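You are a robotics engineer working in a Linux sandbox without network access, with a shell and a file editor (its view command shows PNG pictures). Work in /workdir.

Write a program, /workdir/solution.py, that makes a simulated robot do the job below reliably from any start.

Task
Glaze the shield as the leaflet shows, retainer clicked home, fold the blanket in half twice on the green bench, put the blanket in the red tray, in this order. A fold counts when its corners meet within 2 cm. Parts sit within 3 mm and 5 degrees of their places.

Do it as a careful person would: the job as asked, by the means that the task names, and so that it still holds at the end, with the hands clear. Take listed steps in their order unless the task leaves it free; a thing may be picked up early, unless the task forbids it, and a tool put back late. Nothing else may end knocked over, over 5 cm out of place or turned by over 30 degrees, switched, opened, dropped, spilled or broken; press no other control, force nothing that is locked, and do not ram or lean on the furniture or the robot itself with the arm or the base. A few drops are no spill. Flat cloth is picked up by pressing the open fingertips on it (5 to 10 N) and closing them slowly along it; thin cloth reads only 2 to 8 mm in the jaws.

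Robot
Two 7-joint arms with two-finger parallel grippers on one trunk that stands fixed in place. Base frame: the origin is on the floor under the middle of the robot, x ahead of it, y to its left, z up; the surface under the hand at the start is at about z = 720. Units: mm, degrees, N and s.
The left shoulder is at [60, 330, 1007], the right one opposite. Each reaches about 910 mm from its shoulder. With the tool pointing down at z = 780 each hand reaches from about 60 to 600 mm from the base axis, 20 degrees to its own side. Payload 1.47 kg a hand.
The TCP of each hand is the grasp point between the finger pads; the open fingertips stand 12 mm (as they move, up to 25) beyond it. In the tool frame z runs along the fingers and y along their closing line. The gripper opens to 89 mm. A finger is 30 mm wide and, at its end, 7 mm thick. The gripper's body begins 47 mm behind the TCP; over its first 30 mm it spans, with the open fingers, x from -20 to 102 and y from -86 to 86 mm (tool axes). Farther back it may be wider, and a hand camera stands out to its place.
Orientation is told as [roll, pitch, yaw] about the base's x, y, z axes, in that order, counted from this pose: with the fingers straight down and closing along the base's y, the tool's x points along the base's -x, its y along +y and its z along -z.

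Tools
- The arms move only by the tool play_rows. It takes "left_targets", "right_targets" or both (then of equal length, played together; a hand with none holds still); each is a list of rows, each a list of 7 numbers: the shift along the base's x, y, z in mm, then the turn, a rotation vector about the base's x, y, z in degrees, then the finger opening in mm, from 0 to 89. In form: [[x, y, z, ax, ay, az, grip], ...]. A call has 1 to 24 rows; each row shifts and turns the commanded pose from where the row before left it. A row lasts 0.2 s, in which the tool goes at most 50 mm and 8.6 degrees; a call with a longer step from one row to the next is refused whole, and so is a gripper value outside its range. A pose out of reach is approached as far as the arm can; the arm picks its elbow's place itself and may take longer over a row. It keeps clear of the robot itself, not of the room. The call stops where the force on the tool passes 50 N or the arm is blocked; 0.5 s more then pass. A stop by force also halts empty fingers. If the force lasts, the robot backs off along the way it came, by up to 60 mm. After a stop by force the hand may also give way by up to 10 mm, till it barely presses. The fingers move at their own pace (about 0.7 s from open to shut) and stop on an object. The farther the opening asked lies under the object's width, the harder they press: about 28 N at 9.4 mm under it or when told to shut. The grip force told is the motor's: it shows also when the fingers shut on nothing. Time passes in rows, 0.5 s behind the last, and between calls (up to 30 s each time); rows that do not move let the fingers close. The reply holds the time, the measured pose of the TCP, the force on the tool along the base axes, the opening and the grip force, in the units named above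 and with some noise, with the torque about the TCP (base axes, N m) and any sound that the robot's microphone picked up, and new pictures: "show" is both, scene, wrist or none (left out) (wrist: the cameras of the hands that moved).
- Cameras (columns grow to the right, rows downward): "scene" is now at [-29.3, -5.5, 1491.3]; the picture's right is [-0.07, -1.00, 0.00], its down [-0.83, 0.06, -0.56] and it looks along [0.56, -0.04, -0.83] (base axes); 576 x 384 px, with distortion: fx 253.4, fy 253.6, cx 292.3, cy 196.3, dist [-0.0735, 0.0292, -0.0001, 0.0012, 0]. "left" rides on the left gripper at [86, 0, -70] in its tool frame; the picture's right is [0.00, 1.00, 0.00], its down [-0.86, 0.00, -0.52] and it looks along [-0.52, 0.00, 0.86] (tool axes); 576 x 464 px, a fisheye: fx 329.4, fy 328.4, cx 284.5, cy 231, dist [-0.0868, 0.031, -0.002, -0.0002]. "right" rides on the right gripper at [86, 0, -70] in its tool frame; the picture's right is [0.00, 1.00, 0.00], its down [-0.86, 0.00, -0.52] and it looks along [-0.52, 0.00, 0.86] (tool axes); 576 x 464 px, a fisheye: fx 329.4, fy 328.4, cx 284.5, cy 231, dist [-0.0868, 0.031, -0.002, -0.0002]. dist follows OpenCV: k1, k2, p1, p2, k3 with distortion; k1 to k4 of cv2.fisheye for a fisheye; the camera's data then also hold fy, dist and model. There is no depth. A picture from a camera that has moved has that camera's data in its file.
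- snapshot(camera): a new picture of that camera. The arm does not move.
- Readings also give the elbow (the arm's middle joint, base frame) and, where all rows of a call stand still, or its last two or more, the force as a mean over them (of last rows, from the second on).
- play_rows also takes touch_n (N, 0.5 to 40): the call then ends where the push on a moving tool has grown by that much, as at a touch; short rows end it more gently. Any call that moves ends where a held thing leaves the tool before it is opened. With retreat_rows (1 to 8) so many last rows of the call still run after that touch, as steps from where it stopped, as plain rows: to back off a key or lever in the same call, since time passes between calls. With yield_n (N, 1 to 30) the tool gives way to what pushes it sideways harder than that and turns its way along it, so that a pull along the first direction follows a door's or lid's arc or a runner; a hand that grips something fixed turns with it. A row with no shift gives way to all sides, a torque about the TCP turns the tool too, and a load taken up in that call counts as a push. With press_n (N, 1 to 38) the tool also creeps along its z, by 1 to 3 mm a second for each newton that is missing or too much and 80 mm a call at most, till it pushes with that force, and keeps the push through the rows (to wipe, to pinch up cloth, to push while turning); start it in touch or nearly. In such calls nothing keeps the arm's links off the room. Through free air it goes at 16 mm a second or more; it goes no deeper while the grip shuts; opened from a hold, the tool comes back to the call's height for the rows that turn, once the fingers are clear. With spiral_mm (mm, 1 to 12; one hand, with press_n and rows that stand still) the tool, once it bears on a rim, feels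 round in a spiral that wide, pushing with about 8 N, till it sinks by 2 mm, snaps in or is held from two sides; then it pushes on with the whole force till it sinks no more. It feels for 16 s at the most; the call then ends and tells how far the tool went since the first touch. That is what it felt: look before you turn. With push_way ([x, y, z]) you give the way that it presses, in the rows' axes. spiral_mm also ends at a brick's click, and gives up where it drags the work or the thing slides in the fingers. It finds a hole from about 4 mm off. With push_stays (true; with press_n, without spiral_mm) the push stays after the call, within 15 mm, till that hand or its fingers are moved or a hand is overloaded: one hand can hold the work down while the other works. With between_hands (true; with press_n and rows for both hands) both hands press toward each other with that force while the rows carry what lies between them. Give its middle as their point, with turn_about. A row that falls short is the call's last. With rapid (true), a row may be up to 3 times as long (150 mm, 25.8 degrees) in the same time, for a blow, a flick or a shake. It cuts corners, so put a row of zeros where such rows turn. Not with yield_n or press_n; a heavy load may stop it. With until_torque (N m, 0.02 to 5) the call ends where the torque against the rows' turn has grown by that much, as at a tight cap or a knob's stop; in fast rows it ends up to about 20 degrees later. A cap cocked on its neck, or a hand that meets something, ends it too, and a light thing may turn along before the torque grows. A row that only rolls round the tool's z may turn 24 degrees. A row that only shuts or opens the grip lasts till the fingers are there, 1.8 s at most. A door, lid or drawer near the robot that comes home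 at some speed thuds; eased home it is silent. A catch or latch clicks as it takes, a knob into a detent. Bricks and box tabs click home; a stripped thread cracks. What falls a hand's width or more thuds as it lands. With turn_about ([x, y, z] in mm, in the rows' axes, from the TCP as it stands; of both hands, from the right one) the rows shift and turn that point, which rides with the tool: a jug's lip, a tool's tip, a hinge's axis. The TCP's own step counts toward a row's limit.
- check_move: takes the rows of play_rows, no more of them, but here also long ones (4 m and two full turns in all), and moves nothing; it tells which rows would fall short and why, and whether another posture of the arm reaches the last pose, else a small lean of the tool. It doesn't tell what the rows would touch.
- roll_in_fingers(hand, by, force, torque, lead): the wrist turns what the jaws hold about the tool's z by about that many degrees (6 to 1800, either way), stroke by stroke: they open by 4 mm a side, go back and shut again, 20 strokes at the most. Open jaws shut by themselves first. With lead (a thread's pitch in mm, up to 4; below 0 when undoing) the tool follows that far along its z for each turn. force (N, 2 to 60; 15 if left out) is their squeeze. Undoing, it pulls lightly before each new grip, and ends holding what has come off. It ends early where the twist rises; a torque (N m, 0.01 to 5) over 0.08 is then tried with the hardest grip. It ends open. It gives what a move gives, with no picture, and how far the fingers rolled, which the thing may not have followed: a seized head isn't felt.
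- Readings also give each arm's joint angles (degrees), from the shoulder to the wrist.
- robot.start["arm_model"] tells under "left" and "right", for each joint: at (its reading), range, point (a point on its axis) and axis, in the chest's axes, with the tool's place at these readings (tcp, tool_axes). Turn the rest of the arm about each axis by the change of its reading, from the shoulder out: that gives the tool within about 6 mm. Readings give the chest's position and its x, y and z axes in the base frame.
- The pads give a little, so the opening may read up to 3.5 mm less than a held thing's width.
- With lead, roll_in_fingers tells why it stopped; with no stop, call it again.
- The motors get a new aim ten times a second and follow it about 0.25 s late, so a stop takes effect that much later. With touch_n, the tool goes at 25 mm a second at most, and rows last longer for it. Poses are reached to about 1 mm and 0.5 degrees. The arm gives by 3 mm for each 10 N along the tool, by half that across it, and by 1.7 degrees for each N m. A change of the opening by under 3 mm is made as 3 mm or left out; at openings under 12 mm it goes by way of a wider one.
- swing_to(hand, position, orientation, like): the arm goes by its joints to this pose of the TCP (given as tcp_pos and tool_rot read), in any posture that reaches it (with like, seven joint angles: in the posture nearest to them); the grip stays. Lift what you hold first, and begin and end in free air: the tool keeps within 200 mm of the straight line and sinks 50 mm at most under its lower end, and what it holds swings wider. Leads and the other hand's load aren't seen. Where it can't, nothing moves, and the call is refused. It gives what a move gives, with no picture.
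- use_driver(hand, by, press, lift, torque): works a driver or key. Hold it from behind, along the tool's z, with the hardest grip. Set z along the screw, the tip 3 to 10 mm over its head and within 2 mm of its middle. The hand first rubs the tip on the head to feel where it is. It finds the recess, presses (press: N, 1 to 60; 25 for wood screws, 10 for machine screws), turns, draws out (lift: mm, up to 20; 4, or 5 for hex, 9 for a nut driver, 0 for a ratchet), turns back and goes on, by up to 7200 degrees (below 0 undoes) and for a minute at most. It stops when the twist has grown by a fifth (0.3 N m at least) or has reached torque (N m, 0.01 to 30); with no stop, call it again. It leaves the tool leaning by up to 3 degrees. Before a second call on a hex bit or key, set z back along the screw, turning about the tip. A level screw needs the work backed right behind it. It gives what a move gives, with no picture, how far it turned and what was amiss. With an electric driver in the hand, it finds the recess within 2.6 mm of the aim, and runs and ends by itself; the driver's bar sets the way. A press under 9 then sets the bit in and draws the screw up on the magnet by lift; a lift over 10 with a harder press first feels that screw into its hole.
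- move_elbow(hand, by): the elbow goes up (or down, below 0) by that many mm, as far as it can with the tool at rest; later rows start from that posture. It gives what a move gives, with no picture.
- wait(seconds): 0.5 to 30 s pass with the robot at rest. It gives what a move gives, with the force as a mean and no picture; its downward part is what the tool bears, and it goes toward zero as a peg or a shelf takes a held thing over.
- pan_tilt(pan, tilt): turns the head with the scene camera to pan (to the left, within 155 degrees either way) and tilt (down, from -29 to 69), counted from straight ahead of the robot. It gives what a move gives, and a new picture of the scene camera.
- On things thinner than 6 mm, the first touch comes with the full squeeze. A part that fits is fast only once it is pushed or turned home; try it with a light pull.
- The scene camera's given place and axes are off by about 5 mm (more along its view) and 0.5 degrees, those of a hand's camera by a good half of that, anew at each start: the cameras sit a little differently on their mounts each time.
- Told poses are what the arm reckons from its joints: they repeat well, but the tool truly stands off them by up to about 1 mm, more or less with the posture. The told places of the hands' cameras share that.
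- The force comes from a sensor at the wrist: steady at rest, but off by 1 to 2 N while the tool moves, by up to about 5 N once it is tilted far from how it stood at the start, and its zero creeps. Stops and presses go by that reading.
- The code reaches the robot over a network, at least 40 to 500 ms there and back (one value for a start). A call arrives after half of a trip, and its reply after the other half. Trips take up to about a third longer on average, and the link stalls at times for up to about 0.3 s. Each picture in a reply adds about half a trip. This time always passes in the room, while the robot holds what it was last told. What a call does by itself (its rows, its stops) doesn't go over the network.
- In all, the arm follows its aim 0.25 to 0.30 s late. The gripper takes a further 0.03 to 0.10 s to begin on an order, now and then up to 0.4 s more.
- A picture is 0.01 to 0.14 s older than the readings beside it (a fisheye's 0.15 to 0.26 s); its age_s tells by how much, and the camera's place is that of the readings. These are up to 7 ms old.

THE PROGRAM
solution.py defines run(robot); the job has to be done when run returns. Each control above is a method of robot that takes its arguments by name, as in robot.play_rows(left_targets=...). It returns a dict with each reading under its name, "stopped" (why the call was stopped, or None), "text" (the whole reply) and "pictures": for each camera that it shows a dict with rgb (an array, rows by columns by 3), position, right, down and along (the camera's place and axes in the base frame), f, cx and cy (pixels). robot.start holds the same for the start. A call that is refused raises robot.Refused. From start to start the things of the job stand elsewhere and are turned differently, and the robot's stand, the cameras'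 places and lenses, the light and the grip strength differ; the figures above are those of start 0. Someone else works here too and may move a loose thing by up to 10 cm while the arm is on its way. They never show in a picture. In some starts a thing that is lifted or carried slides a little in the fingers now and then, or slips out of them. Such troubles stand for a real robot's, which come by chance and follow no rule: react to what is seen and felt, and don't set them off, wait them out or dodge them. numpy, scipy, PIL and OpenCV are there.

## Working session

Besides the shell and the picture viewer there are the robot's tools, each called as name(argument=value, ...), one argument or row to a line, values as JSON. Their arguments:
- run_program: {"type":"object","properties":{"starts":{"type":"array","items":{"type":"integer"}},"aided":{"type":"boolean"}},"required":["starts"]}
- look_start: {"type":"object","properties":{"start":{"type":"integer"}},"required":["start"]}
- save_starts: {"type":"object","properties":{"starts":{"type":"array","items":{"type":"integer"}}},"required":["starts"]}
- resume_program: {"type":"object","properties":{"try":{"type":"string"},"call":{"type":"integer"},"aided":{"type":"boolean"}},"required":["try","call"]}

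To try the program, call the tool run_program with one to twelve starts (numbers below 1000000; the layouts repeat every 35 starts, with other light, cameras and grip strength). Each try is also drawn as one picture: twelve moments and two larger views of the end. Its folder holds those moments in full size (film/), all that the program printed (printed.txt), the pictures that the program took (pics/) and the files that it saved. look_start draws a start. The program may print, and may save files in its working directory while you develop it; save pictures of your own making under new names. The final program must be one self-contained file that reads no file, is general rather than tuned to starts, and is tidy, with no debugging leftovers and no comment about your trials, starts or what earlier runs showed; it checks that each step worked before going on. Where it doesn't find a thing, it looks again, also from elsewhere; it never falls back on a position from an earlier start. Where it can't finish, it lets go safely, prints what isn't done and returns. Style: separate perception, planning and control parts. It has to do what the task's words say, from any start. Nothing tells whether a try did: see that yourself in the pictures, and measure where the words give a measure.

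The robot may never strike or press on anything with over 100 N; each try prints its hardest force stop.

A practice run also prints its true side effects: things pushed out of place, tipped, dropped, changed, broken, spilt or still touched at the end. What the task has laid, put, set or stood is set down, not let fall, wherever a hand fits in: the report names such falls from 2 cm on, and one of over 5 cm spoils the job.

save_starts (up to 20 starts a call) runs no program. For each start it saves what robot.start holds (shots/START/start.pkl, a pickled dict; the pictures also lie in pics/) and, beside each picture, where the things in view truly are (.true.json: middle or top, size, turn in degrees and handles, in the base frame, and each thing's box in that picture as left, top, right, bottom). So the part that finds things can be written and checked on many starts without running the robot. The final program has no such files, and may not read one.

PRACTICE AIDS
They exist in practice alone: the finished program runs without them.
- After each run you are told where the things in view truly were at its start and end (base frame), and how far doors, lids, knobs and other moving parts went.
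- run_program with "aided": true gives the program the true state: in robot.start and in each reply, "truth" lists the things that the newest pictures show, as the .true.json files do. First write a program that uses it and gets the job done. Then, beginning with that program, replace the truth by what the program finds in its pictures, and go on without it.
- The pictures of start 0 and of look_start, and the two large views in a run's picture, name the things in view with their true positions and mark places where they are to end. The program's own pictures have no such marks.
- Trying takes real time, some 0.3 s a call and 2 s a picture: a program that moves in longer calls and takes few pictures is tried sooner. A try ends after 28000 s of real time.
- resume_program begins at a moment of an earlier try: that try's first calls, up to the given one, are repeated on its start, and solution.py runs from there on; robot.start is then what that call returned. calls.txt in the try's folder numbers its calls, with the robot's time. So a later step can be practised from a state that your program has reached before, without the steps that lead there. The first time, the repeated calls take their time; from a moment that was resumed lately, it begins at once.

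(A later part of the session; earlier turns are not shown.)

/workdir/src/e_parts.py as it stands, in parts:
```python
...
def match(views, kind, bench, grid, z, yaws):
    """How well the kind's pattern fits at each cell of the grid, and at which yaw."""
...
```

```bash
cd /workdir; cat src/g_clplan.py; cat src/d_outline.py
```

```text
BLANKET = 391.0
PINCH_OPENING = 45.0
PINCH_DEPTHS = {"corner": 32.0, "edge": 32.0, "side": 16.0}
HANG_YAWS = {"left": 90.0, "right": -90.0}
FREE_DEPTH = 430.0
ONE_PLY = 2.95
TWO_PLIES = 3.6
HEM = 56.0
UNFIT = 200.0
TRAIL_LEAN = 35.0
LEDGE_LEAN = 38.0
OVERHANG = 26.0
WIDE = 80.0


def closing_yaw(hand, grip, near):
    """A side is pinched along its edge, a corner or a heap's edge across it."""
    return workable_yaw(hand, grip.xy, heading(grip.inward) + 90 * (grip.kind != "side"), near, room=165)


def pinch_pose(hand, grip, yaw, deeper=0.0, opening=PINCH_OPENING):
    """The open fingertips on the cloth. Far out the tool leans, but only about its closing line."""
    place = grip.xy + (PINCH_DEPTHS[grip.kind] + deeper) * grip.inward
    way = towards(yaw) * np.sign(towards(yaw) @ towards(bearing(hand, place)))
    pose = reaching(hand, at(place, BENCH_Z), yaw, way=way, opening=opening)
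    lean = np.linalg.norm(pose.lean)
    return pose.shifted(*(way * min(2 * lean, 10)), FINGER_HALF * np.sin(np.radians(lean)))


def finger_room(pose, layout):
    """How far the open fingers stay from the tray and from the things on the left."""
    tips = pose.p + tip_reach(PINCH_OPENING) * pose.axes[:, 2]
    return min(layout.room((tips + pose.axes[:, :2] @ (x, y))[:2]) for x in (-15, 15) for y in (-30, 30))


def grip_cost(hand, grip, layout):
    """How awkward this grip is for this hand; from UNFIT on it is not to be tried."""
    pose = pinch_pose(hand, grip, closing_yaw(hand, grip, 0))
    off_bench = max(0, layout.front + 2 - grip.xy[0]) + max(0, pose.p[0] + 70 - layout.front - FREE_DEPTH)
    lean, room = np.linalg.norm(pose.lean), finger_room(pose, layout)
    return 4 * lean + 4 * max(0, 20 - room) + 10 * off_bench + 5 * UNFIT * (lean > 30 or room < 5)


def choose_neighbour(hand, outline, layout, other):
    """The trailing corner that shares an edge with the corner in the other hand."""
    options = [(0.2 * min(sum(v.runs), 400) - abs(v.angle - 90) - 3 * v.blunt - 0.3 * (v.xy[0] - layout.front)
                - grip_cost(hand, Grip(v.xy, v.inward, "corner"), layout), Grip(v.xy, v.inward, "corner"))
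               for v in outline.vertices
               if 170 < np.linalg.norm(v.xy - other[:2]) < BLANKET + 12 and v.xy[0] < other[0] - 90 and v.angle < 130]
    return max(options, key=lambda option: option[0])[1] if options else None


def edge_beside(outline, corner, other, distance):
    """A grip this far from a corner, on the edge that leads away from the other hand."""
    index = np.linalg.norm(outline.rim - corner.xy, axis=1).argmin()
    grips = [outline.edge_grip(index + way * int(distance / outline.SPACING), "side") for way in (-1, 1)]
    return max(grips, key=lambda grip: np.linalg.norm(grip.xy - other[:2]))


def tip_grips(outline):
    """Places to take a heap by, with their worth: the sharper the better."""
    for vertex in outline.vertices:
        yield 150 - max(vertex.angle, 75) - 2 * min(vertex.blunt, 15), Grip(vertex.xy, vertex.inward, "corner")
    for index in np.flatnonzero(outline.seen)[::15]:
        yield -70, outline.edge_grip(index)


def choose_tip(outline, layout, dice):
    options = [(worth + dice() - grip_cost(hand, grip, layout) + 0.05 * SIDE[hand] * (grip.xy - outline.centre)[1],
                hand, grip) for worth, grip in tip_grips(outline) for hand in HANDS]
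    return max(options, key=lambda option: option[0])[1:] if options else None


def choose_far_tip(hand, outline, layout, other):
    options = [(0.3 * worth + np.linalg.norm(grip.xy - other[:2]) - grip_cost(hand, grip, layout), grip)
               for worth, grip in tip_grips(outline) if np.linalg.norm(grip.xy - other[:2]) > 200]
    return max(options, key=lambda option: option[0])[1] if options else None


def width_of(end):
    return 0.0 if end is None else float(np.linalg.norm(end.corners["left"] - end.corners["right"]))


def inward_of(end, hand):
    """The way along the end from this hand's corner to the other one."""
    return unit(end.corners[OTHER[hand]] - end.corners[hand])


def side_grips(end, distance):
    """Grips on both side edges, this far from the end."""
    return {hand: Grip(end.corners[hand] + distance * end.sides[hand], -SIDE[hand] * across(end.sides[hand]), "side")
            for hand in HANDS}


def hem_grip(end):
    """The grip on the middle of this end, and the hand for it."""
    middle = (end.corners["left"] + end.corners["right"]) / 2
    return "left" if middle[1] > 0 else "right", Grip(middle, unit(end.sides["left"] + end.sides["right"]), "side")


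def corner_grip(end, hand):
    inward = unit(end.sides[hand] + inward_of(end, hand))
    return Grip(end.corners[hand] + 6 * inward, inward, "corner")


def is_whole(end):
    """Whether this end has about the blanket's width."""
    return abs(width_of(end) - BLANKET) < 18


def hindered(grips, layout):
    return [hand for hand, grip in grips.items() if grip_cost(hand, grip, layout) >= UNFIT]


def middle_grips(outline, lack):
    """The middles of both sides, if the blanket lies open and no corner lacks more than this."""
    near, far = outline.end(180), outline.end(0)
    if near is None or far is None:
        return None
    lengths = [width_of(near), width_of(far), *(np.linalg.norm(far.corners[h] - near.corners[h]) for h in HANDS)]
    note("square", np.array(lengths), np.array([*near.cuts.values(), *far.cuts.values()]))
    if np.abs(np.array(lengths) - BLANKET).max() > 15 or max(*near.cuts.values(), *far.cuts.values()) > lack:
        return None
    return {hand: grip._replace(xy=(near.corners[hand] + far.corners[hand]) / 2 - 2 * near.sides[hand])
            for hand, grip in side_grips(near, BLANKET / 2).items()}


def needs_sweep(end):
    """The hands whose corners of this end do not lie out flat."""
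    return [hand for hand in HANDS if is_whole(end) and end.cuts[hand] > 9]


def sweep_path(hand, end):
    """A stroke along the diagonal, just clear of the flat cloth, that ends by pressing the corner down."""
    corner, inward = end.corners[hand], unit(end.sides[hand] + inward_of(end, hand))
    yaw = workable_yaw(hand, corner, heading(inward) + 90, HANG_YAWS[hand])
    lean = reaching(hand, at(corner, BENCH_Z), yaw).lean
    low = BENCH_Z + FINGER_HALF * np.sin(np.radians(np.linalg.norm(lean)))
    return [reaching(hand, at(corner + inside * inward, low + height), yaw, lean)
            for inside, height in ((72, 75), (68, 8), (14, 8), (14, 1))]


def pair_poses(centre, height, span, yaws, inward=0.0, angle=90.0):
    """Both hands' poses with their fingertips `span` apart and leaning towards each other."""
    return {hand: reaching(hand, at(centre + SIDE[hand] * towards(angle) * span / 2, BENCH_Z + height), yaws[hand],
                           -SIDE[hand] * towards(angle) * inward) for hand in HANDS}


def tandem_poses(centre, height, span, angle=0.0, opening=0.0, lean=0.0):
    """The left hand beyond the right one, the cameras turned away from each other, the fingers closing sideways."""
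    return {hand: reaching(hand, at(centre + SIDE[hand] * towards(angle) * span / 2, BENCH_Z + height),
                           90 + 90 * SIDE[hand] + angle, (0, lean * (hand == "right")), np.array([0, -SIDE[hand]]), opening)
            for hand in HANDS}


def ledge_pose(place, height, opening):
    """The right hand leaning at the bench's front edge, the tip of its lower finger at this place and height."""
    jaw = np.array([np.cos(np.radians(LEDGE_LEAN)), 0, np.sin(np.radians(LEDGE_LEAN))])
    return reaching("right", at(place, BENCH_Z + height) + opening / 2 * jaw, -90, (LEDGE_LEAN, 0), opening=opening)


def lifting_path(place):
    """Poses that raise the packet by its near edge till it hangs."""
    return [reaching("right", at(place + (depth, 0), BENCH_Z + height), -90, (lean, 0))
            for depth, height, lean in ((5, 60, 35), (50, 135, 25), (115, 205, 8))]


def towing_path(tray):
    """Poses that draw the hanging packet over the tray's right rim and lay it down inside."""
    angle = wrap(heading(tray.axis), 90)
    way = towards(angle - 90)
    return [reaching("right", at(tray.centre + ahead * way, BENCH_Z + height), angle - 180, lean * way)
            for ahead, height, lean in ((0, 255, 0), (185, 250, 0), (190, 200, 0), (120, 187, 8), (40, 140, 18),
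                                        (-40, 65, 24), (-70, 26, 28), (-74, 15, 28))]


def folded_patch(outline, length, slack):
    """The outline's rectangle, if it is that of the blanket folded neatly to this length and half its width."""
    if not outline.found:
        return None
    patch = outline.patch
    note("patch", patch.size, "%.3f" % patch.fill)
    excess = np.abs(patch.size - (1.02 * length + 6, BLANKET / 2 + 10)) / (0.6 + 0.8 * length / BLANKET, 1)
    return patch if excess.max() < slack and patch.fill > 0.985 - 0.0055 * slack else None


Vertex = namedtuple("Vertex", "xy inward angle blunt runs index")
Grip = namedtuple("Grip", "xy inward kind")
End = namedtuple("End", "corners sides cuts")
Patch = namedtuple("Patch", "centre axis size fill")
TRAY_HALF = 135.0
TRAY_RIM_Z = BENCH_Z + 35


class Layout(namedtuple("Layout", "front left tray")):
    """The bench's front edge, and the things and the tray that bound the free strip of bench on either side."""

    @property
    def right(self):
        return self.tray.centre[1] + TRAY_HALF * np.abs(self.tray.axis).sum()

    @property
    def middle(self):
        return (np.clip(self.left, self.right + 400, self.right + 500) + self.right) / 2

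    def place(self, depth, aside=0.0):
        return np.array([self.front + depth, self.middle + aside])

    def outside_tray(self, xy):
        """How far a place lies outside the tray's walls; below zero within them."""
        beyond = np.abs(np.array([self.tray.axis, across(self.tray.axis)]) @ (xy - self.tray.centre)) - TRAY_HALF
        return np.linalg.norm(np.maximum(beyond, 0)) + min(beyond.max(), 0)

    def room(self, xy):
        return min(self.outside_tray(xy), self.left + 10 - xy[1])


def enclose(grid, mask):
    """The smallest rectangle round a mask: its middle, its longer axis, its measures and how full it is."""
    centre, size, angle = cv2.minAreaRect(grid.xy[mask].astype(np.float32))
    size = np.array(size) + grid.step
    return Patch(np.array(centre), towards(angle + 90 * (size[1] > size[0])), np.sort(size)[::-1],
                 mask.sum() * grid.step ** 2 / size.prod())


def find_tray(view, z):
    grid = Grid(view.origin[:2] + (150, 0), (400, 700), 3.0)
    red = largest_blob(opened(colour_classes(view.top(grid, z))["red"], 1))
    return grid, red if red.sum() * grid.step ** 2 > 9000 else None


def find_layout(view):
    grid, tray = find_tray(view, BENCH_Z)
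    classes = colour_classes(view.top(grid, BENCH_Z))
    bench = opened(classes["bench"], 2)
    columns = np.flatnonzero(bench.sum(0) > 30)
    first = bench.argmax(0)[columns]
    shown = view.top(grid, BENCH_Z).max(-1)[np.maximum(first - 6, 0), columns] > 12
    if tray is None or shown.sum() < 40:
        return None
    front, right = np.percentile(grid.xy[first[shown], 0, 0], 30), np.percentile(grid.xy[tray][:, 1], 99.5)
    near = (grid.xy[..., 0] > front + 15) & (grid.xy[..., 0] < front + 420) & (grid.xy[..., 1] > right + 200)
    blanket = ndimage.binary_dilation(largest_blob(opened(classes["cloth"], 1)), disc(5))
    others = grid.xy[opened(classes["cloth"] | classes["mat"], 1) & near & ~blanket][:, 1]
    left = np.percentile(others, 1) if len(others) > 60 else right + 480
    left = np.clip(left, right + 380, right + 600)
    return Layout(front, left, enclose(*find_tray(view, TRAY_RIM_Z)))


class Outline:
    """The blanket's outline on the bench, with its corners and straight edges."""

    SPACING = 2.0

    def __init__(self, view, grid, layout, z=BENCH_Z + 2):
        self.grid, self.top = grid, view.top(grid, z)
        classes = colour_classes(self.top)
        x, y = np.moveaxis(grid.xy, -1, 0)
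        lens_stand = (y > layout.left) & (x < layout.front + 150)
        self.mask = ndimage.binary_fill_holes(largest_blob(opened(classes["cloth"] & ~lens_stand, 2.0 / grid.step)))
        self.area = self.mask.sum() * grid.step ** 2
        self.rim, self.seen, self.vertices = np.zeros((0, 2)), np.zeros(0, bool), []
        if self.area > 300:
            self.centre = grid.xy[self.mask].mean(0)
            self._trace(classes["bench"] | classes["red"] | classes["mat"] | (x < layout.front))
            self._find_vertices()

    def _trace(self, ground):
        contours = cv2.findContours(self.mask.astype(np.uint8), cv2.RETR_EXTERNAL, cv2.CHAIN_APPROX_NONE)[0]
        rim = ndimage.gaussian_filter1d(self.grid.place(max(contours, key=len)[:, 0, ::-1]), 1.0, axis=0, mode="wrap")
        if cv2.contourArea(rim.astype(np.float32), oriented=True) < 0:
            rim = rim[::-1]
        closed = np.vstack([rim, rim[:1]])
        length = np.r_[0, np.cumsum(np.linalg.norm(np.diff(closed, axis=0), axis=1))]
        marks = np.arange(0, length[-1], self.SPACING)
        self.rim = np.column_stack([np.interp(marks, length, closed[:, k]) for k in (0, 1)])
        gap = ndimage.distance_transform_edt(~ndimage.binary_opening(ground)) * self.grid.step
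        self.seen = ndimage.map_coordinates(gap, self.grid.cell(self.rim).T, order=1) < 9

    def stretch(self, index, first, last):
        """Rim points from `first` to `last` mm beyond the rim point `index`."""
        steps = np.linspace(first, last, int(abs(last - first) / self.SPACING) + 1) / self.SPACING
        return self.rim[(index + np.round(steps).astype(int)) % len(self.rim)]

    def run(self, index, way, slack=7.0):
        """How far the rim goes on straight from a rim point."""
        points = self.stretch(index, 0, way * min(420, len(self.rim) * self.SPACING / 2)) - self.rim[index]
        for count in range(8, len(points), 2):
            bow = np.abs(points[:count] @ across(unit(points[count]))).max()
            if bow > slack or not self.seen[(index + way * count) % len(self.rim)]:
                break
        return float(np.linalg.norm(points[min(count, len(points) - 1) - 2]))

    def _find_vertices(self):
        back, ahead = (np.roll(self.rim, way * 11, 0) - self.rim for way in (1, -1))
        bend = wrap(np.degrees(np.arctan2(ahead[:, 1], ahead[:, 0]) - np.arctan2(-back[:, 1], -back[:, 0])))
        peaks = (bend == ndimage.maximum_filter1d(bend, 25, mode="wrap")) & (bend > 28)
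        for index in np.flatnonzero(peaks & (ndimage.uniform_filter1d(self.seen * 1.0, 17, mode="wrap") > 0.8)):
            lines = [fit_line(self.stretch(index, way * 8, way * 44)) for way in (-1, 1)]
            angle = (heading(lines[0][1]) - heading(lines[1][1])) % 360
            meet = cross_lines(*lines) if 30 < angle < 150 else self.rim[index]
            blunt = float(np.linalg.norm(meet - self.rim[index]))
            self.vertices.append(Vertex(meet if blunt < 5 else self.rim[index],
                                        towards(heading(lines[1][1]) + angle / 2), angle, blunt,
                                        (self.run(index, -1), self.run(index, 1)), index))

    @property
    def found(self):
        return self.area > 8000

    @property
    def patch(self):
        return enclose(self.grid, self.mask)

    def edge_grip(self, index, kind="edge"):
        middle, way = fit_line(self.stretch(index, -26, 26))
        return Grip(middle, across(way), kind)

    def grip_near(self, grip, scope=50.0):
        """The same place on the rim as this outline shows it, or None."""
        if grip.kind == "corner":
            near = [v for v in self.vertices
                    if np.linalg.norm(v.xy - grip.xy) < scope and v.inward @ grip.inward > 0.6 and v.angle < 150]
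            if near:
                best = min(near, key=lambda v: np.linalg.norm(v.xy - grip.xy) + 0.5 * v.angle)
                return Grip(best.xy, best.inward, "corner")
        for index in np.argsort(np.linalg.norm(self.rim - grip.xy, axis=1)):
            if np.linalg.norm(self.rim[index] - grip.xy) > scope:
                break
            if self.seen[index] and self.edge_grip(index).inward @ grip.inward > 0.5:
                return self.edge_grip(index, "side" if grip.kind == "side" else "edge")
        return None

    def cut_at(self, corner):
        """How far the rim stays from the point where the edges beside this corner would meet."""
        index = np.linalg.norm(self.rim - corner, axis=1).argmin()
        meet = cross_lines(*(fit_line(self.stretch(index, way * 40, way * 100)) for way in (-1, 1)))
        return np.linalg.norm(self.rim - meet, axis=1).min()

    def end(self, way):
        """The straight edge that faces this way: where it meets the sides, how they run, what the corners lack."""
        def outermost(angle):
            depth = self.rim @ towards(angle)
            return np.flatnonzero(self.seen & (depth > np.percentile(depth, 96) - 7))

        if not self.found:
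            return None
        angle = max(way + np.arange(-36, 37), key=lambda angle: len(outermost(angle)))
        on_edge = outermost(angle)
        if len(on_edge) * self.SPACING < 150:
            return None
        along = self.rim[on_edge] @ across(towards(angle))
        edge, found = fit_line(self.rim[on_edge[np.argsort(along)]]), []
        for index, step in ((on_edge[along.argmin()], -1), (on_edge[along.argmax()], 1)):
            beyond = self.stretch(index, 0, 400 * step)
            depth = np.maximum.accumulate((edge[0] - beyond) @ across(-edge[1]))
            points = beyond[(depth > 62) & (depth < 170)]
            if len(points) < 30:
                return None
            side = fit_line(points)
            if np.abs((points - side[0]) @ across(side[1])).max() > 7 or abs(side[1] @ edge[1]) > 0.3:
                return None
            corner = cross_lines(edge, side)
            found.append((corner, side[1], np.linalg.norm(self.rim - corner, axis=1).min()))
        found.sort(key=lambda entry: -entry[0][1])
        return End(*(dict(zip(HANDS, column)) for column in zip(*found)))


def fit_line(points):
    """A point of the best line, and its direction from the first point to the last."""
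    middle = points.mean(0)
    way = np.linalg.svd(points - middle, full_matrices=False)[2][0]
    return middle, way if way @ (points[-1] - points[0]) >= 0 else -way


def cross_lines(first, second):
    (p, u), (q, v) = first, second
    return p + u * ((q - p) @ across(v)) / (u @ across(v))
```

```bash
cd /workdir; cat src/h_hands.py src/f_reach.py; cat my/pk2.py
```

```text
# ----------------------------------------------------------------- control

class Hands:
    """Moves the arms by absolute poses and keeps the newest readings."""

    def __init__(self, robot):
        self.robot, self.reply = robot, robot.start
        self.grip = {hand: float(np.clip(self.width(hand), 0, 89)) for hand in HANDS}
        self.mounts, self.sounds = {}, []

    def width(self, hand):
        return float(self.reply[hand + "_grip_width"])

    def force(self, hand):
        return np.array(self.reply[hand + "_force"], float)

    def pose(self, hand):
        p = np.array(self.reply[hand + "_tcp_pos"], float)
        axes = Rotation.from_euler("xyz", self.reply[hand + "_tool_rot"], degrees=True).as_matrix() @ TOOL_DOWN
        return Pose.of(p, axes, middle_yaw(hand, p) + SIDE[hand] * self.reply[hand + "_joint angles"][6])

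    def play(self, rows, **options):
        self.reply = self.robot.play_rows(**{hand + "_targets": [[float(v) for v in row] for row in rows[hand]]
                                             for hand in rows}, **options)
        for hand in rows:
            self.grip[hand] = float(rows[hand][-1][6])
        if self.reply.get("heard"):
            self.sounds.append(str(self.reply["heard"]))
        return self.reply["stopped"]

    def follow(self, ways, step=45.0, twist=8.4, grips=None, rest=0, show=None, **options):
        """Takes the hands together through their lists of poses; returns why it stopped, if it did."""
        grips = {**self.grip, **(grips or {})}
        now = {hand: self.pose(hand) for hand in ways}
        rows = {hand: [] for hand in ways}
        for goals in zip(*ways.values()):
            goals = dict(zip(ways, goals))
            count = int(np.ceil(max(max(np.linalg.norm(goals[h].p - now[h].p) / step,
                                        np.hypot(goals[h].yaw - now[h].yaw,
                                                 np.linalg.norm(goals[h].lean - now[h].lean)) / twist,
                                        0.5) for h in ways)))
            while True:
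                leg = {h: self._rows(now[h], goals[h], count, grips[h]) for h in ways}
                if max(np.linalg.norm(row[3:6]) for h in ways for row in leg[h]) <= twist + 0.1:
                    break
                count += 1
            for hand in ways:
                rows[hand] += leg[hand]
            now = goals
        for hand in ways:
            rows[hand] += [[0] * 6 + [grips[hand]]] * rest
        for first in range(0, len(rows[hand]), 24):
            if show and first + 24 >= len(rows[hand]):
                options["show"] = show
            stopped = self.play({h: rows[h][first:first + 24] for h in ways}, **options)
            if stopped:
                return stopped
        return None

    @staticmethod
    def _rows(start, goal, count, grip):
        poses = [start.blend(goal, k / count) for k in range(count + 1)]
        return [[*(b.p - a.p), *Rotation.from_matrix(b.axes @ a.axes.T).as_rotvec(degrees=True), grip]
                for a, b in zip(poses, poses[1:])]

    def go(self, hand, *poses, grip=None, **options):
        return self.follow({hand: poses}, grips=None if grip is None else {hand: grip}, **options)

    def hurry(self, hand, *poses, **options):
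        """A quicker move for an empty hand in free air."""
        return self.go(hand, *poses, step=75.0, twist=20.0, rapid=True, **options)

    def swing(self, hand, pose):
        """Goes to a pose with the elbow up and the last joint on the side that the pose's yaw asks for."""
        like = [-SIDE[hand] * bearing(hand, pose.p), 10, 0, 110, 0, 60,
                SIDE[hand] * (pose.yaw - middle_yaw(hand, pose.p))]
        angles = Rotation.from_matrix(pose.axes @ TOOL_DOWN).as_euler("xyz", degrees=True)
        self.reply = self.robot.swing_to(hand=hand, position=[float(v) for v in pose.p],
                                         orientation=[float(v) for v in angles], like=[float(v) for v in like])

    def elbow_strays(self, hand):
        return abs(self.reply[hand + "_joint angles"][2]) > 35

    def lift_elbow(self, hand):
        """The tool's small errors depend on the posture, so fine work is always done with the elbow at its highest."""
        self.reply = self.robot.move_elbow(hand=hand, by=300)

    def travel(self, hand, pose, grip=None, look=False):
        """A long move of an empty hand, which also brings an elbow that has wandered back up."""
        if self.elbow_strays(hand):
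            try:
                self.swing(hand, pose)
            except self.robot.Refused:
                pass
        return self.look_from(hand, pose, grip=grip) if look else self.hurry(hand, pose, grip=grip)

    def tips(self, hand):
        pose = self.pose(hand)
        return pose.p + tip_reach(self.width(hand)) * pose.axes[:, 2]

    def set_grip(self, grips, rate=100.0, rest=1, **options):
        count = int(np.ceil(max(abs(grips[h] - self.grip[h]) for h in grips) / rate)) or 1
        return self.play({h: [[0] * 6 + [g] for g in [*np.linspace(self.grip[h], grips[h], count + 1)[1:]]
                              + [grips[h]] * rest] for h in grips}, **options)

    def shut_along(self, hand, poses):
        """Shuts the fingers by way of these openings, the hand at the pose given for each."""
        steps = list(poses.items())
        rows = [self._rows(a, b, 1, width)[0] for (_, a), (width, b) in zip(steps, steps[1:])]
        return self.play({hand: rows + [[0] * 7] * 3})

    def rest(self, hand, rows=2, **options):
        return self.play({hand: [[0] * 6 + [self.grip[hand]]] * rows}, **options)

    def view(self, hand):
        """The picture of the hand's camera, placed by the tool's pose and the camera's mount."""
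        if hand not in self.reply.get("pictures", {}):
            self.rest(hand, show="wrist")
        view, pose = View(self.reply["pictures"][hand]), self.pose(hand)
        offset, axes = self.mounts.setdefault(hand, ((view.origin - pose.p) @ pose.axes, view.axes @ pose.axes))
        view.origin, view.axes = pose.p + pose.axes @ offset, axes @ pose.axes.T
        return view

    def remount(self, hand, change):
        offset, axes = self.mounts[hand]
        self.mounts[hand] = offset + change[:3] @ axes, turn(change[3:]) @ axes

    def look_from(self, hand, *poses, grip=None):
        """Takes an empty hand there and looks."""
        self.hurry(hand, *poses, grip=grip, rest=3, show="wrist")
        return self.view(hand)


# ---------------------------------------------------------------- planning

def shoulder(hand):
    return np.array([60.0, 330.0 * SIDE[hand], 1007.0])


def bearing(hand, p):
    return heading(np.asarray(p[:2]) - shoulder(hand)[:2])


def within_reach(hand, pose):
    """Whether the wrist stays near enough to the shoulder to leave the elbow some bend."""
    way = pose.axes[:, 2]
    out = pose.p - 247 * way - shoulder(hand)
    return np.hypot(out @ way, np.linalg.norm(np.cross(out, way)) - 76) < 636


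def tip_reach(opening):
    """How far the fingertips stand beyond the TCP."""
    return float(np.interp(opening, [0, 15, 30, 50, 70, 89], [24.3, 24.8, 24.7, 22.6, 18.6, 12.0]))


def reaching(hand, tips, yaw, lean=(0.0, 0.0), way=None, opening=0.0):
    """The pose with the fingertips at this place, leaning along `way` as much more as the arm's reach asks."""
    way = towards(bearing(hand, tips)) if way is None else way
    for extra in range(0, 62, 2):
        pose = Pose(tips, yaw, np.array(lean) + extra * way)
        pose = pose.shifted(*(-tip_reach(opening) * pose.axes[:, 2]))
        if within_reach(hand, pose):
            break
    return pose


def middle_yaw(hand, p):
    """The yaw at which the last joint stands in the middle of its range."""
    return bearing(hand, p) + 180 * SIDE[hand]


def workable_yaw(hand, p, yaw, near, period=180.0, room=155.0):
    """Of the yaws that grip alike, the nearest one that the last joint can reach."""
    middle = middle_yaw(hand, p)
    options = middle + wrap(yaw - middle, period) + period * np.arange(-2, 3)
    return float(min(options, key=lambda v: abs(v - near) + 100 * max(0, abs(v - middle) - room)))


def looking_at(hand, target, height, yaw, aside=0.0, slant=0.4):
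    """The pose, `height` above a point, from which the hand's camera sees it well clear of the fingers."""
    place = target[:2] + towards(yaw) * (86 - slant * (height + 70)) + towards(yaw + 90) * aside
    return reaching(hand, at(place, target[2] + height - tip_reach(0)), yaw)
"""corner offsets by layer: pk2.py batches"""
import sys,glob,re,ast,numpy as np
np.set_printoptions(precision=0,suppress=True,linewidth=200)
for b in sys.argv[1:]:
  for d in sorted(glob.glob('/workdir/runs/%s_start*'%b),key=lambda d:int(d.split('start')[-1])):
    L=open(d+'/log.txt').read().split('\n'); order=None; stage=0; gr=[]; ear=None; seq=[]
    for l in L:
        m=re.match(r'## (\w+) call (\d+) t (\S+) w (\d+) (\[\[.*?\]\]) (\[.*?\])',l)
        if m: last=np.array(ast.literal_eval(m.group(5)),float); call=m.group(2)
        if l.startswith('square'):
            c=last-last.mean(0); near=np.argsort(c[:,0])[:2]; far=np.argsort(c[:,0])[2:]
            NL,NR=near[np.argsort(-c[near,1])]; FL,FR=far[np.argsort(-c[far,1])]
            order=[NL,FL,FR,NR]; stage=0; gr=[]; z0=last[order,2]-720
        if l.startswith('pinch') and stage==1: gr.append([float(x) for x in re.findall(r'\], ([\d.]+)\)',l)])
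        if l.startswith('patch') and order:
            stage+=1; c=last[order]; 
            if stage==1: s1='F1 L%s R%s'%((c[0]-c[1])[:2],(c[3]-c[2])[:2])
            else:
                D=np.linalg.norm(c[:,None]-c[None],axis=2)
                if stage==2: print('\n'+d[-12:],call,'NL=%d'%order[0],z0,s1,gr[-2:],end='')
                print('\n     ',l[6:],'rel FL:',*[(c[k]-c[1]) for k in (0,2,3)],'max3d %.0f'%D.max(),'xy %.0f'%np.linalg.norm(c[:,None,:2]-c[None,:,:2],axis=2).max(),end='')
print()
```

```bash
cd /workdir; for s in 140 156 124; do echo == $s; tail -22 runs/042_start$s/log.txt | cut -c1-260; done
```

```text
== 140
retry [398.1 204.5] 0.967
pinch [('left', [494.0, -32.0, 743.0], [0.0, 0.0], 7.2), ('right', [337.0, -30.0, 743.0], [0.0, 0.0], 3.6)]
## gripped call 330 t 762.30 w 2689 [[313, 147, 725], [312, -204, 722], [315, -212, 721], [317, 150, 723]] [351, 8, 362, 5, 359, 354]
pinch [('left', [494.0, -32.0, 743.0], [0.0, 0.0], 6.0), ('right', [337.0, -30.0, 743.0], [0.0, 0.0], 4.0)]
## gripped call 335 t 775.00 w 2738 [[315, 131, 724], [313, -187, 722], [316, -195, 721], [319, 135, 723]] [318, 8, 330, 5, 326, 322]
together None [6.0, 4.0]
## lifted call 336 t 778.60 w 2757 [[401, 179, 762], [417, 164, 755], [414, 168, 748], [407, 172, 755]] [21, 5, 8, 9, 17, 12] [590. 155. 916.] [431. 156. 916.]
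together None [6.0, 4.0]
## placed call 338 t 783.60 w 2794 [[404, 46, 726], [413, 42, 721], [414, 51, 722], [408, 47, 724]] [9, 9, 7, 4, 11, 7] [ 589. -113.  734.] [ 431. -114.  733.]
## survey call 343 t 795.20 w 2814 [[404, 45, 726], [414, 42, 721], [414, 51, 722], [408, 47, 725]] [10, 9, 7, 4, 11, 7] [207.2 206.1] 0.97
patch [207.2 206.1] 0.966
ROUND 1 True True
face 285.77 285.47
## survey call 356 t 822.00 w 2855 [[459, 64, 726], [456, 55, 721], [465, 55, 722], [461, 61, 725]] [9, 9, 7, 3, 10, 7] [208.6 207. ] 0.96
at ledge [-0.3  2.6] 0.64
ledge 5.60 [ 15.  17.  52. 153. -96.  47.  62.]
## gripped call 360 t 831.50 w 2884 [[453, 61, 726], [453, 54, 721], [461, 54, 722], [457, 60, 725]] [7, 8, 7, 4, 10, 7]
## lifted call 363 t 842.10 w 2925 [[613, -597, 744], [607, -570, 741], [599, -586, 729], [605, -599, 733]] [27, 17, 14, 8, 17, 29] [395. 305. 927.] [ 560. -597.  921.]
## placed call 365 t 847.30 w 2952 [[651, -494, 725], [627, -489, 725], [618, -503, 726], [615, -502, 728]] [24, 16, 3, 36, 34, 17] [395. 305. 927.] [ 560. -333.  735.]
## survey call 368 t 853.10 w 2968 [[652, -489, 725], [627, -483, 725], [618, -497, 726], [616, -496, 728]] [25, 16, 2, 36, 34, 17] [207.  195.6] 0.93
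patch [207.  195.6] 0.929
FINISHED 2969
== 156
patch [405.8 203.2] 0.965
pinch [('left', [545.0, 72.0, 743.0], [0.0, 0.0], 2.9), ('right', [389.0, 71.0, 743.0], [0.0, 0.0], 7.7)]
## gripped call 252 t 638.40 w 1818 [[374, 256, 721], [370, -110, 721], [367, -111, 732], [369, 252, 724]] [366, 3, 363, 6, 367, 362]
pinch [('left', [545.0, 72.0, 743.0], [0.0, 0.0], 4.1), ('right', [389.0, 71.0, 743.0], [0.0, 0.0], 6.0)]
## gripped call 257 t 652.70 w 1992 [[370, 237, 721], [369, -92, 721], [366, -93, 732], [365, 234, 723]] [329, 3, 327, 5, 330, 326]
together None [4.1, 6.0]
## lifted call 258 t 655.90 w 2034 [[461, 265, 750], [464, 263, 751], [460, 247, 751], [454, 272, 759]] [3, 16, 25, 9, 18, 13] [637. 255. 918.] [482. 255. 917.]
together None [4.1, 6.0]
## placed call 260 t 660.60 w 2100 [[467, 153, 725], [469, 149, 723], [464, 143, 721], [461, 153, 728]] [4, 7, 10, 6, 10, 8] [638. -14. 733.] [481. -14. 732.]
## survey call 265 t 673.00 w 2161 [[467, 153, 725], [469, 149, 724], [464, 143, 721], [461, 152, 728]] [4, 7, 9, 6, 10, 8] [205.7 204.3] 0.97
patch [205.7 204.3] 0.970
ROUND 0 True True
face 335.79 335.01
## survey call 281 t 708.80 w 2279 [[515, 53, 725], [510, 51, 724], [504, 56, 721], [513, 58, 728]] [5, 7, 9, 5, 11, 7] [208.1 201.5] 0.96
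at ledge [1.  0.8] -1.07
ledge 4.80 [-46. -44. 107. 154. -52.  -7.  34.]
## gripped call 285 t 718.60 w 2331 [[509, 53, 726], [506, 51, 724], [500, 56, 721], [505, 57, 728]] [3, 7, 5, 5, 9, 6]
## lifted call 288 t 729.50 w 2434 [[664, -493, 735], [677, -479, 740], [678, -453, 748], [673, -512, 743]] [19, 26, 59, 21, 42, 33] [446. 405. 927.] [ 611. -498.  920.]
## placed call 290 t 735.30 w 2498 [[697, -409, 729], [706, -400, 731], [713, -391, 725], [692, -407, 732]] [12, 11, 26, 5, 24, 15] [446. 405. 927.] [ 613. -235.  736.]
## survey call 293 t 741.80 w 2531 [[698, -409, 729], [706, -400, 731], [713, -391, 725], [692, -407, 732]] [12, 11, 26, 6, 23, 15] [206.2 203.9] 0.94
patch [206.2 203.9] 0.939
FINISHED 2534
== 124
patch [405. 204.] 0.973
pinch [('left', [498.0, 119.0, 743.0], [0.0, 0.0], 6.4), ('right', [341.0, 119.0, 743.0], [0.0, 0.0], 7.6)]
## gripped call 208 t 466.40 w 1334 [[321, 303, 721], [317, 292, 723], [315, -63, 722], [320, -61, 721]] [11, 355, 5, 364, 366, 353]
pinch [('left', [498.0, 119.0, 743.0], [0.0, 0.0], 4.0), ('right', [341.0, 119.0, 743.0], [0.0, 0.0], 6.4)]
## gripped call 213 t 479.20 w 1419 [[321, 286, 721], [317, 275, 723], [317, -45, 722], [321, -44, 721]] [11, 320, 4, 330, 331, 319]
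together None [4.0, 6.4]
## lifted call 214 t 482.60 w 1442 [[415, 271, 747], [413, 273, 759], [416, 261, 748], [419, 265, 747]] [2, 12, 5, 7, 10, 10] [590. 270. 918.] [434. 270. 916.]
together None [4.0, 6.4]
## placed call 216 t 487.60 w 1473 [[416, 168, 723], [414, 162, 727], [415, 152, 721], [421, 166, 721]] [6, 10, 15, 5, 16, 8] [591.  -0. 733.] [434.   1. 734.]
## survey call 221 t 497.10 w 1494 [[416, 168, 723], [414, 162, 727], [415, 152, 721], [421, 166, 721]] [6, 10, 15, 5, 16, 8] [207.8 205.7] 0.96
patch [207.8 205.7] 0.957
ROUND 0 True True
face 286.49 286.93
## survey call 237 t 529.80 w 1546 [[468, 95, 723], [461, 97, 726], [452, 96, 721], [466, 90, 721]] [7, 9, 15, 5, 16, 8] [210.2 210.2] 0.95
at ledge [7.  5.4] 0.00
ledge 5.20 [-40. -37. 112. 152. -45.   6.  34.]
## gripped call 241 t 538.30 w 1575 [[463, 95, 724], [454, 95, 726], [448, 96, 721], [462, 90, 721]] [9, 6, 15, 5, 15, 9]
## lifted call 244 t 548.10 w 1628 [[629, -433, 731], [630, -432, 743], [627, -412, 739], [628, -427, 732]] [1, 20, 15, 6, 21, 5] [396. 455. 927.] [ 564. -445.  920.]
## placed call 246 t 553.30 w 1659 [[646, -356, 729], [646, -348, 731], [648, -344, 725], [646, -353, 726]] [8, 4, 9, 3, 12, 5] [396. 455. 927.] [ 565. -181.  737.]
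## survey call 249 t 559.50 w 1677 [[646, -348, 729], [645, -339, 731], [648, -336, 725], [646, -344, 726]] [9, 4, 8, 4, 12, 5] [208.7 201. ] 0.92
patch [208.7 201. ] 0.923
FINISHED 1678
```

```bash
cd /workdir; ls runs/042_start140/v | tail -8; ls runs/042_start156/v | tail -8; ls runs/042_start124/v | tail -8; cat my/sheet.py; for s in 123 124 125 126 135 136 138 145 140 156 139; do ls runs/042_start$s/o/*.png | tail -1; done > /tmp/l.txt; python3 my/sheet.py /tmp/tray.png 4 1.0 $(cat /tmp/l.txt)
```

```text
360_right.json
360_right.png
365_left.json
365_left.png
365_right.json
365_right.png
368_right.json
368_right.png
285_right.json
285_right.png
290_left.json
290_left.png
290_right.json
290_right.png
293_right.json
293_right.png
241_right.json
241_right.png
246_left.json
246_left.png
246_right.json
246_right.png
249_right.json
249_right.png
import cv2, numpy as np, sys
def sheet(files, out, cols=3, scale=1.0, labels=None):
    ims=[cv2.imread(f) if isinstance(f,str) else f for f in files]
    ims=[cv2.resize(i,None,fx=scale,fy=scale,interpolation=cv2.INTER_AREA if scale<1 else cv2.INTER_CUBIC) for i in ims]
    h=max(i.shape[0] for i in ims); w=max(i.shape[1] for i in ims)
    rows=(len(ims)+cols-1)//cols
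    S=np.zeros((rows*h,cols*w,3),np.uint8)
    for k,i in enumerate(ims):
        r,c=divmod(k,cols)
        i=i.copy()
        if labels: cv2.putText(i,str(labels[k]),(5,20),0,0.6,(0,255,255),2)
        S[r*h:r*h+i.shape[0],c*w:c*w+i.shape[1]]=i
    cv2.imwrite(out,S)
if __name__=='__main__':
    out=sys.argv[1]; cols=int(sys.argv[2]); sc=float(sys.argv[3]); fs=sys.argv[4:]
    sheet(fs,out,cols,sc,[f.split('/')[-1][:-4] for f in fs])
```

View /tmp/tray.png

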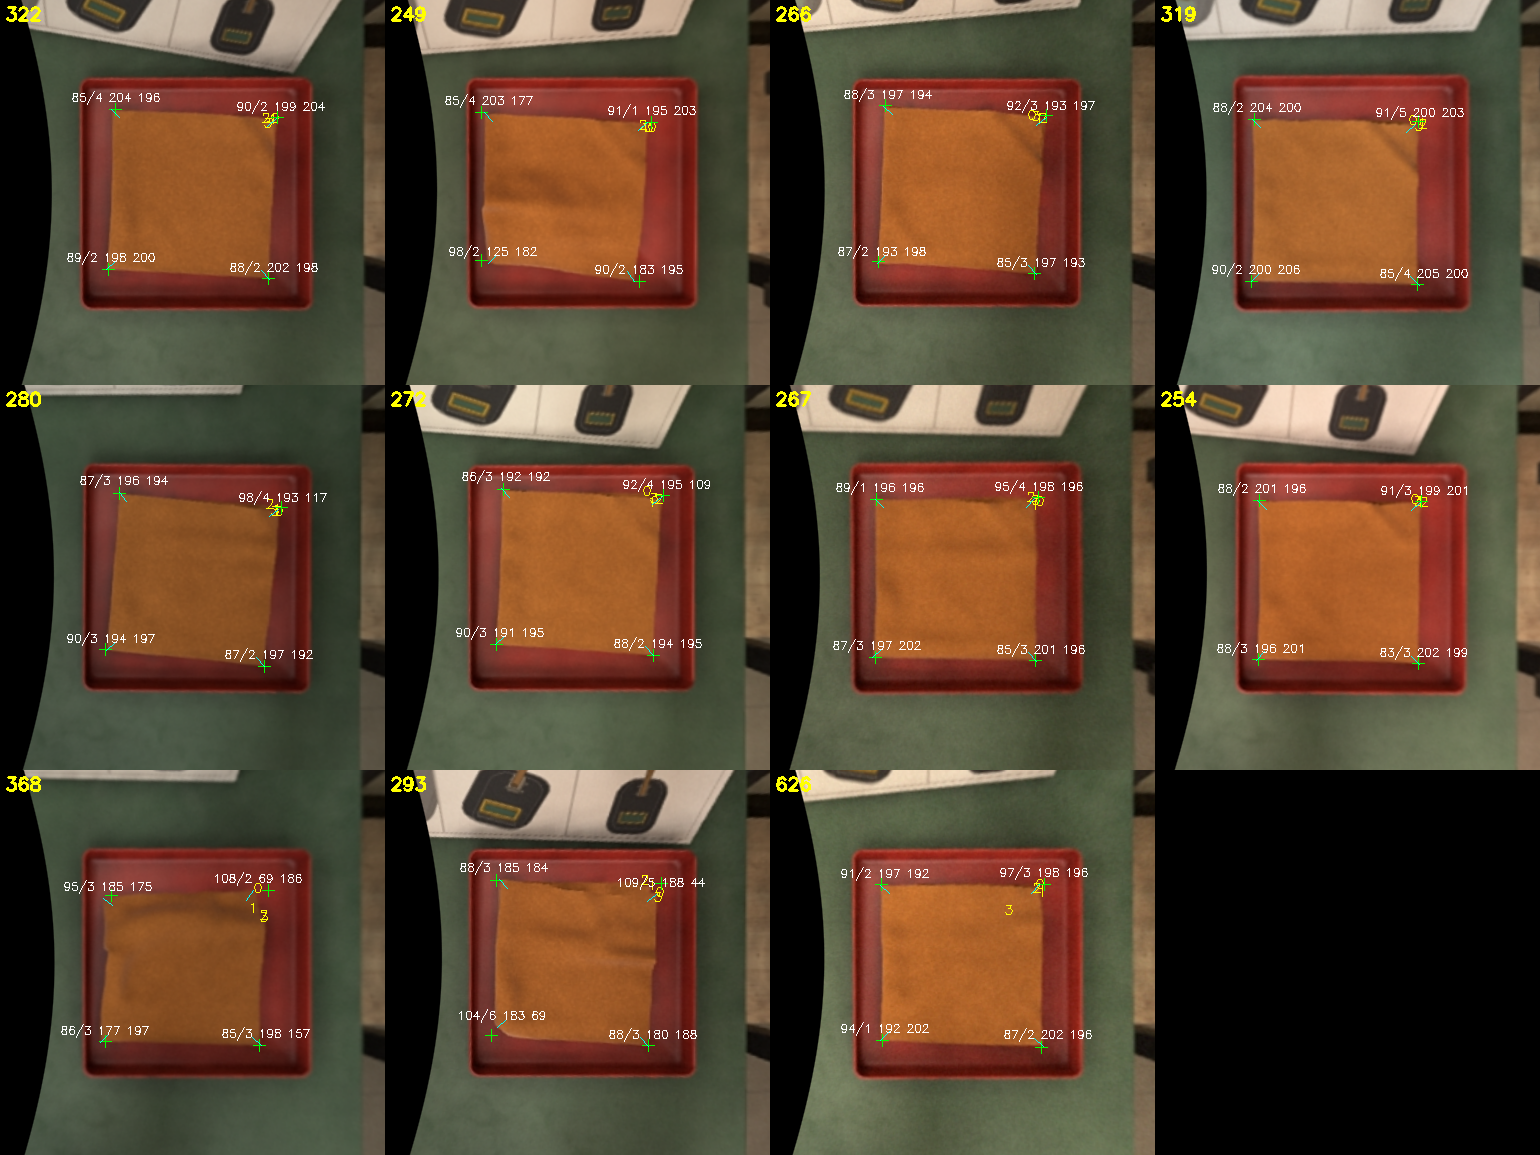

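```bash
cd /workdir; cat > my/lg.py <<'E'
import sys,glob,re,ast,numpy as np
np.set_printoptions(precision=0,suppress=True,linewidth=200)
def spread(l):
    m=re.match(r'## (\w+) call (\d+) t (\S+) w (\d+) (\[\[.*?\]\]) (\[.*?\])',l)
    c=np.array(ast.literal_eval(m.group(5)),float); return int(np.linalg.norm(c[:,None]-c[None],axis=2).max()), m.group(2), c
for b in sys.argv[1:]:
  for d in sorted(glob.glob('/workdir/runs/%s_start*'%b),key=lambda d:int(d.split('start')[-1])):
    L=open(d+'/log.txt').read().split('\n')
    for i,l in enumerate(L):
        if l.startswith('ledge'):
            out=[d[-12:],L[i-1][9:],l[6:],'|',spread(L[i-2])[0]]
            for k in L[i+1:i+7]:
                if k.startswith('##'): s=spread(k); out.append('%s#%s:%d'%(k[3:5],s[1],s[0]))
                elif k.startswith('patch'): out.append(k[6:]); break
            print(*out)
E
python3 my/lg.py 036 038 039 040 041 042
```

```text
/038_start71 [ 0.5 -1.5] 0.44 7.90 [ 45.  13.  12. 149. -98.  34.  60.] | 14 gr#294:11 li#297:39 pl#299:11 su#302:11 [208.2 208. ] 0.964
/038_start77 [2.3 0.8] 0.00 5.50 [ 47.  13.  11. 148. -98.  35.  60.] | 17 gr#247:15 li#250:29 pl#252:13 su#255:13 [206.3 205.8] 0.971
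/038_start79 [3.8 0.8] 0.51 4.90 [  46.   16.    4.  144. -102.   30.   57.] | 14 gr#283:12 li#286:19 pl#288:11 su#291:11 [207.4 205.5] 0.964
/039_start73 [-1.9 -0.3] 0.92 5.60 [-33. -41. 108. 161. -28.  -2.  20.] | 25 gr#232:24 li#235:39 pl#237:22 su#240:22 [206.2 203.7] 0.969
/039_start74 [ 6.2 -6.2] 0.00 5.90 [-32. -41. 108. 162. -23.  -3.  17.] | 15 gr#209:12 li#212:35 pl#214:18 su#217:18 [208.9 205.1] 0.950
/039_start81 [ 3.5 -0.8] 0.89 7.00 [  44.   16.    6.  144. -102.   30.   56.] | 12 gr#308:10 li#311:14 pl#313:8 su#316:8 [207.9 205.1] 0.966
/039_start83 [ 4.1 -0.4] 0.68 4.80 [  45.   16.    5.  144. -102.   30.   57.] | 13 gr#307:13 li#310:29 pl#312:12 su#315:12 [208.8 206.2] 0.963
/041_start92 [3.1 0. ] 0.00 5.90 [ 45.  14.  13. 148. -98.  34.  59.] | 19 gr#297:16 li#300:32 pl#302:20 su#305:20 [205.6 204.7] 0.958
/041_start94 [-3.1 -4.5] -0.55 5.70 [ 10.  18.  56. 154. -96.  48.  62.] | 28 gr#249:28 li#252:31 pl#254:22 su#257:23 [205.6 203.7] 0.958
/041_start96 [ 0.3 -0.8] 0.98 6.10 [   8.   21.   42.  145. -106.   42.   53.] | 18 gr#256:17 li#259:58 pl#261:12 su#264:12 [206.  203.2] 0.969
/041_start97 [3.1 0.8] 0.00 7.20 [-40. -36. 112. 152. -46.   6.  35.] | 14 gr#598:13 li#601:46 pl#603:21 su#606:21 [208.4 206.6] 0.946
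041_start109 [0.  0.8] 0.00 5.20 [-32. -42. 108. 161. -24.  -2.  17.] | 21 gr#280:20 li#283:38 pl#285:17 su#288:18 [204.  203.7] 0.970
041_start110 [-3.1  1.5] 0.00 5.20 [ 16.  16.  51. 153. -95.  46.  61.] | 22 gr#245:19 li#248:28 pl#250:19 su#253:19 [204.1 203.7] 0.970
041_start111 [1.5 0. ] 0.00 6.50 [-32. -41. 110. 162. -16.  -2.  11.] | 19 gr#283:18 li#286:48 pl#288:19 su#291:19 [205.3 204.1] 0.963
041_start122 [ 3.1 -2.3] 0.00 6.40 [ 45.  13.  12. 149. -98.  34.  59.] | 13 gr#274:13 li#277:41 pl#279:11 su#282:11 [207.6 199.7] 0.948
042_start123 [ 3.1 -0.8] 0.00 8.40 [   7.   22.   43.  144. -105.   42.   53.] | 13 gr#314:14 li#317:29 pl#319:14 su#322:14 [209.2 204.5] 0.967
042_start124 [7.  5.4] 0.00 5.20 [-40. -37. 112. 152. -45.   6.  34.] | 16 gr#241:15 li#244:22 pl#246:12 su#249:12 [208.7 201. ] 0.923
042_start125 [-0.2 -6.2] 0.52 5.30 [-32. -41. 108. 162. -25.  -3.  18.] | 16 gr#258:15 li#261:21 pl#263:15 su#266:15 [204.6 204.2] 0.953
042_start126 [-1.1  7. ] 0.49 5.70 [  13.   22.   38.  143. -103.   41.   53.] | 15 gr#311:15 li#314:28 pl#316:13 su#319:13 [210.3 208.7] 0.971
042_start135 [ 2.6 -4.7] -1.01 7.20 [  29.   20.   24.  141. -100.   36.   54.] | 9 gr#272:9 li#275:37 pl#277:13 su#280:13 [205.2 203.3] 0.960
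042_start136 [ 2.3 -7. ] 0.00 5.60 [ 20.  19.  40. 146. -98.  43.  57.] | 15 gr#264:14 li#267:29 pl#269:19 su#272:19 [204.9 202. ] 0.955
042_start138 [2.3 3.9] 0.00 6.00 [ 43.  20.  11. 138. -96.  34.  52.] | 14 gr#259:12 li#262:28 pl#264:12 su#267:12 [206.4 206.1] 0.962
042_start139 [0.8 1.5] 1.17 8.00 [ 16.  17.  51. 153. -95.  46.  61.] | 50 gr#618:50 li#621:44 pl#623:51 su#626:51 [205. 205.] 0.972
042_start140 [-0.3  2.6] 0.64 5.60 [ 15.  17.  52. 153. -96.  47.  62.] | 11 gr#360:11 li#363:30 pl#365:37 su#368:36 [207.  195.6] 0.929
042_start145 [2.3 8.5] 0.00 6.10 [ 36.  13.  31. 151. -92.  41.  61.] | 16 gr#246:14 li#249:28 pl#251:13 su#254:13 [205.8 205.5] 0.971
042_start156 [1.  0.8] -1.07 4.80 [-46. -44. 107. 154. -52.  -7.  34.] | 12 gr#285:10 li#288:59 pl#290:27 su#293:27 [206.2 203.9] 0.939
```

```bash
cd /workdir; python3 my/sheet.py /tmp/s.png 3 0.9 runs/042_start140/v/360_right.png runs/042_start140/v/365_right.png runs/042_start140/v/368_right.png runs/042_start156/v/285_right.png runs/042_start156/v/290_right.png runs/042_start156/v/293_right.png runs/042_start124/v/241_right.png runs/042_start124/v/246_right.png runs/042_start124/v/249_right.png
```

```text
(no output)
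```

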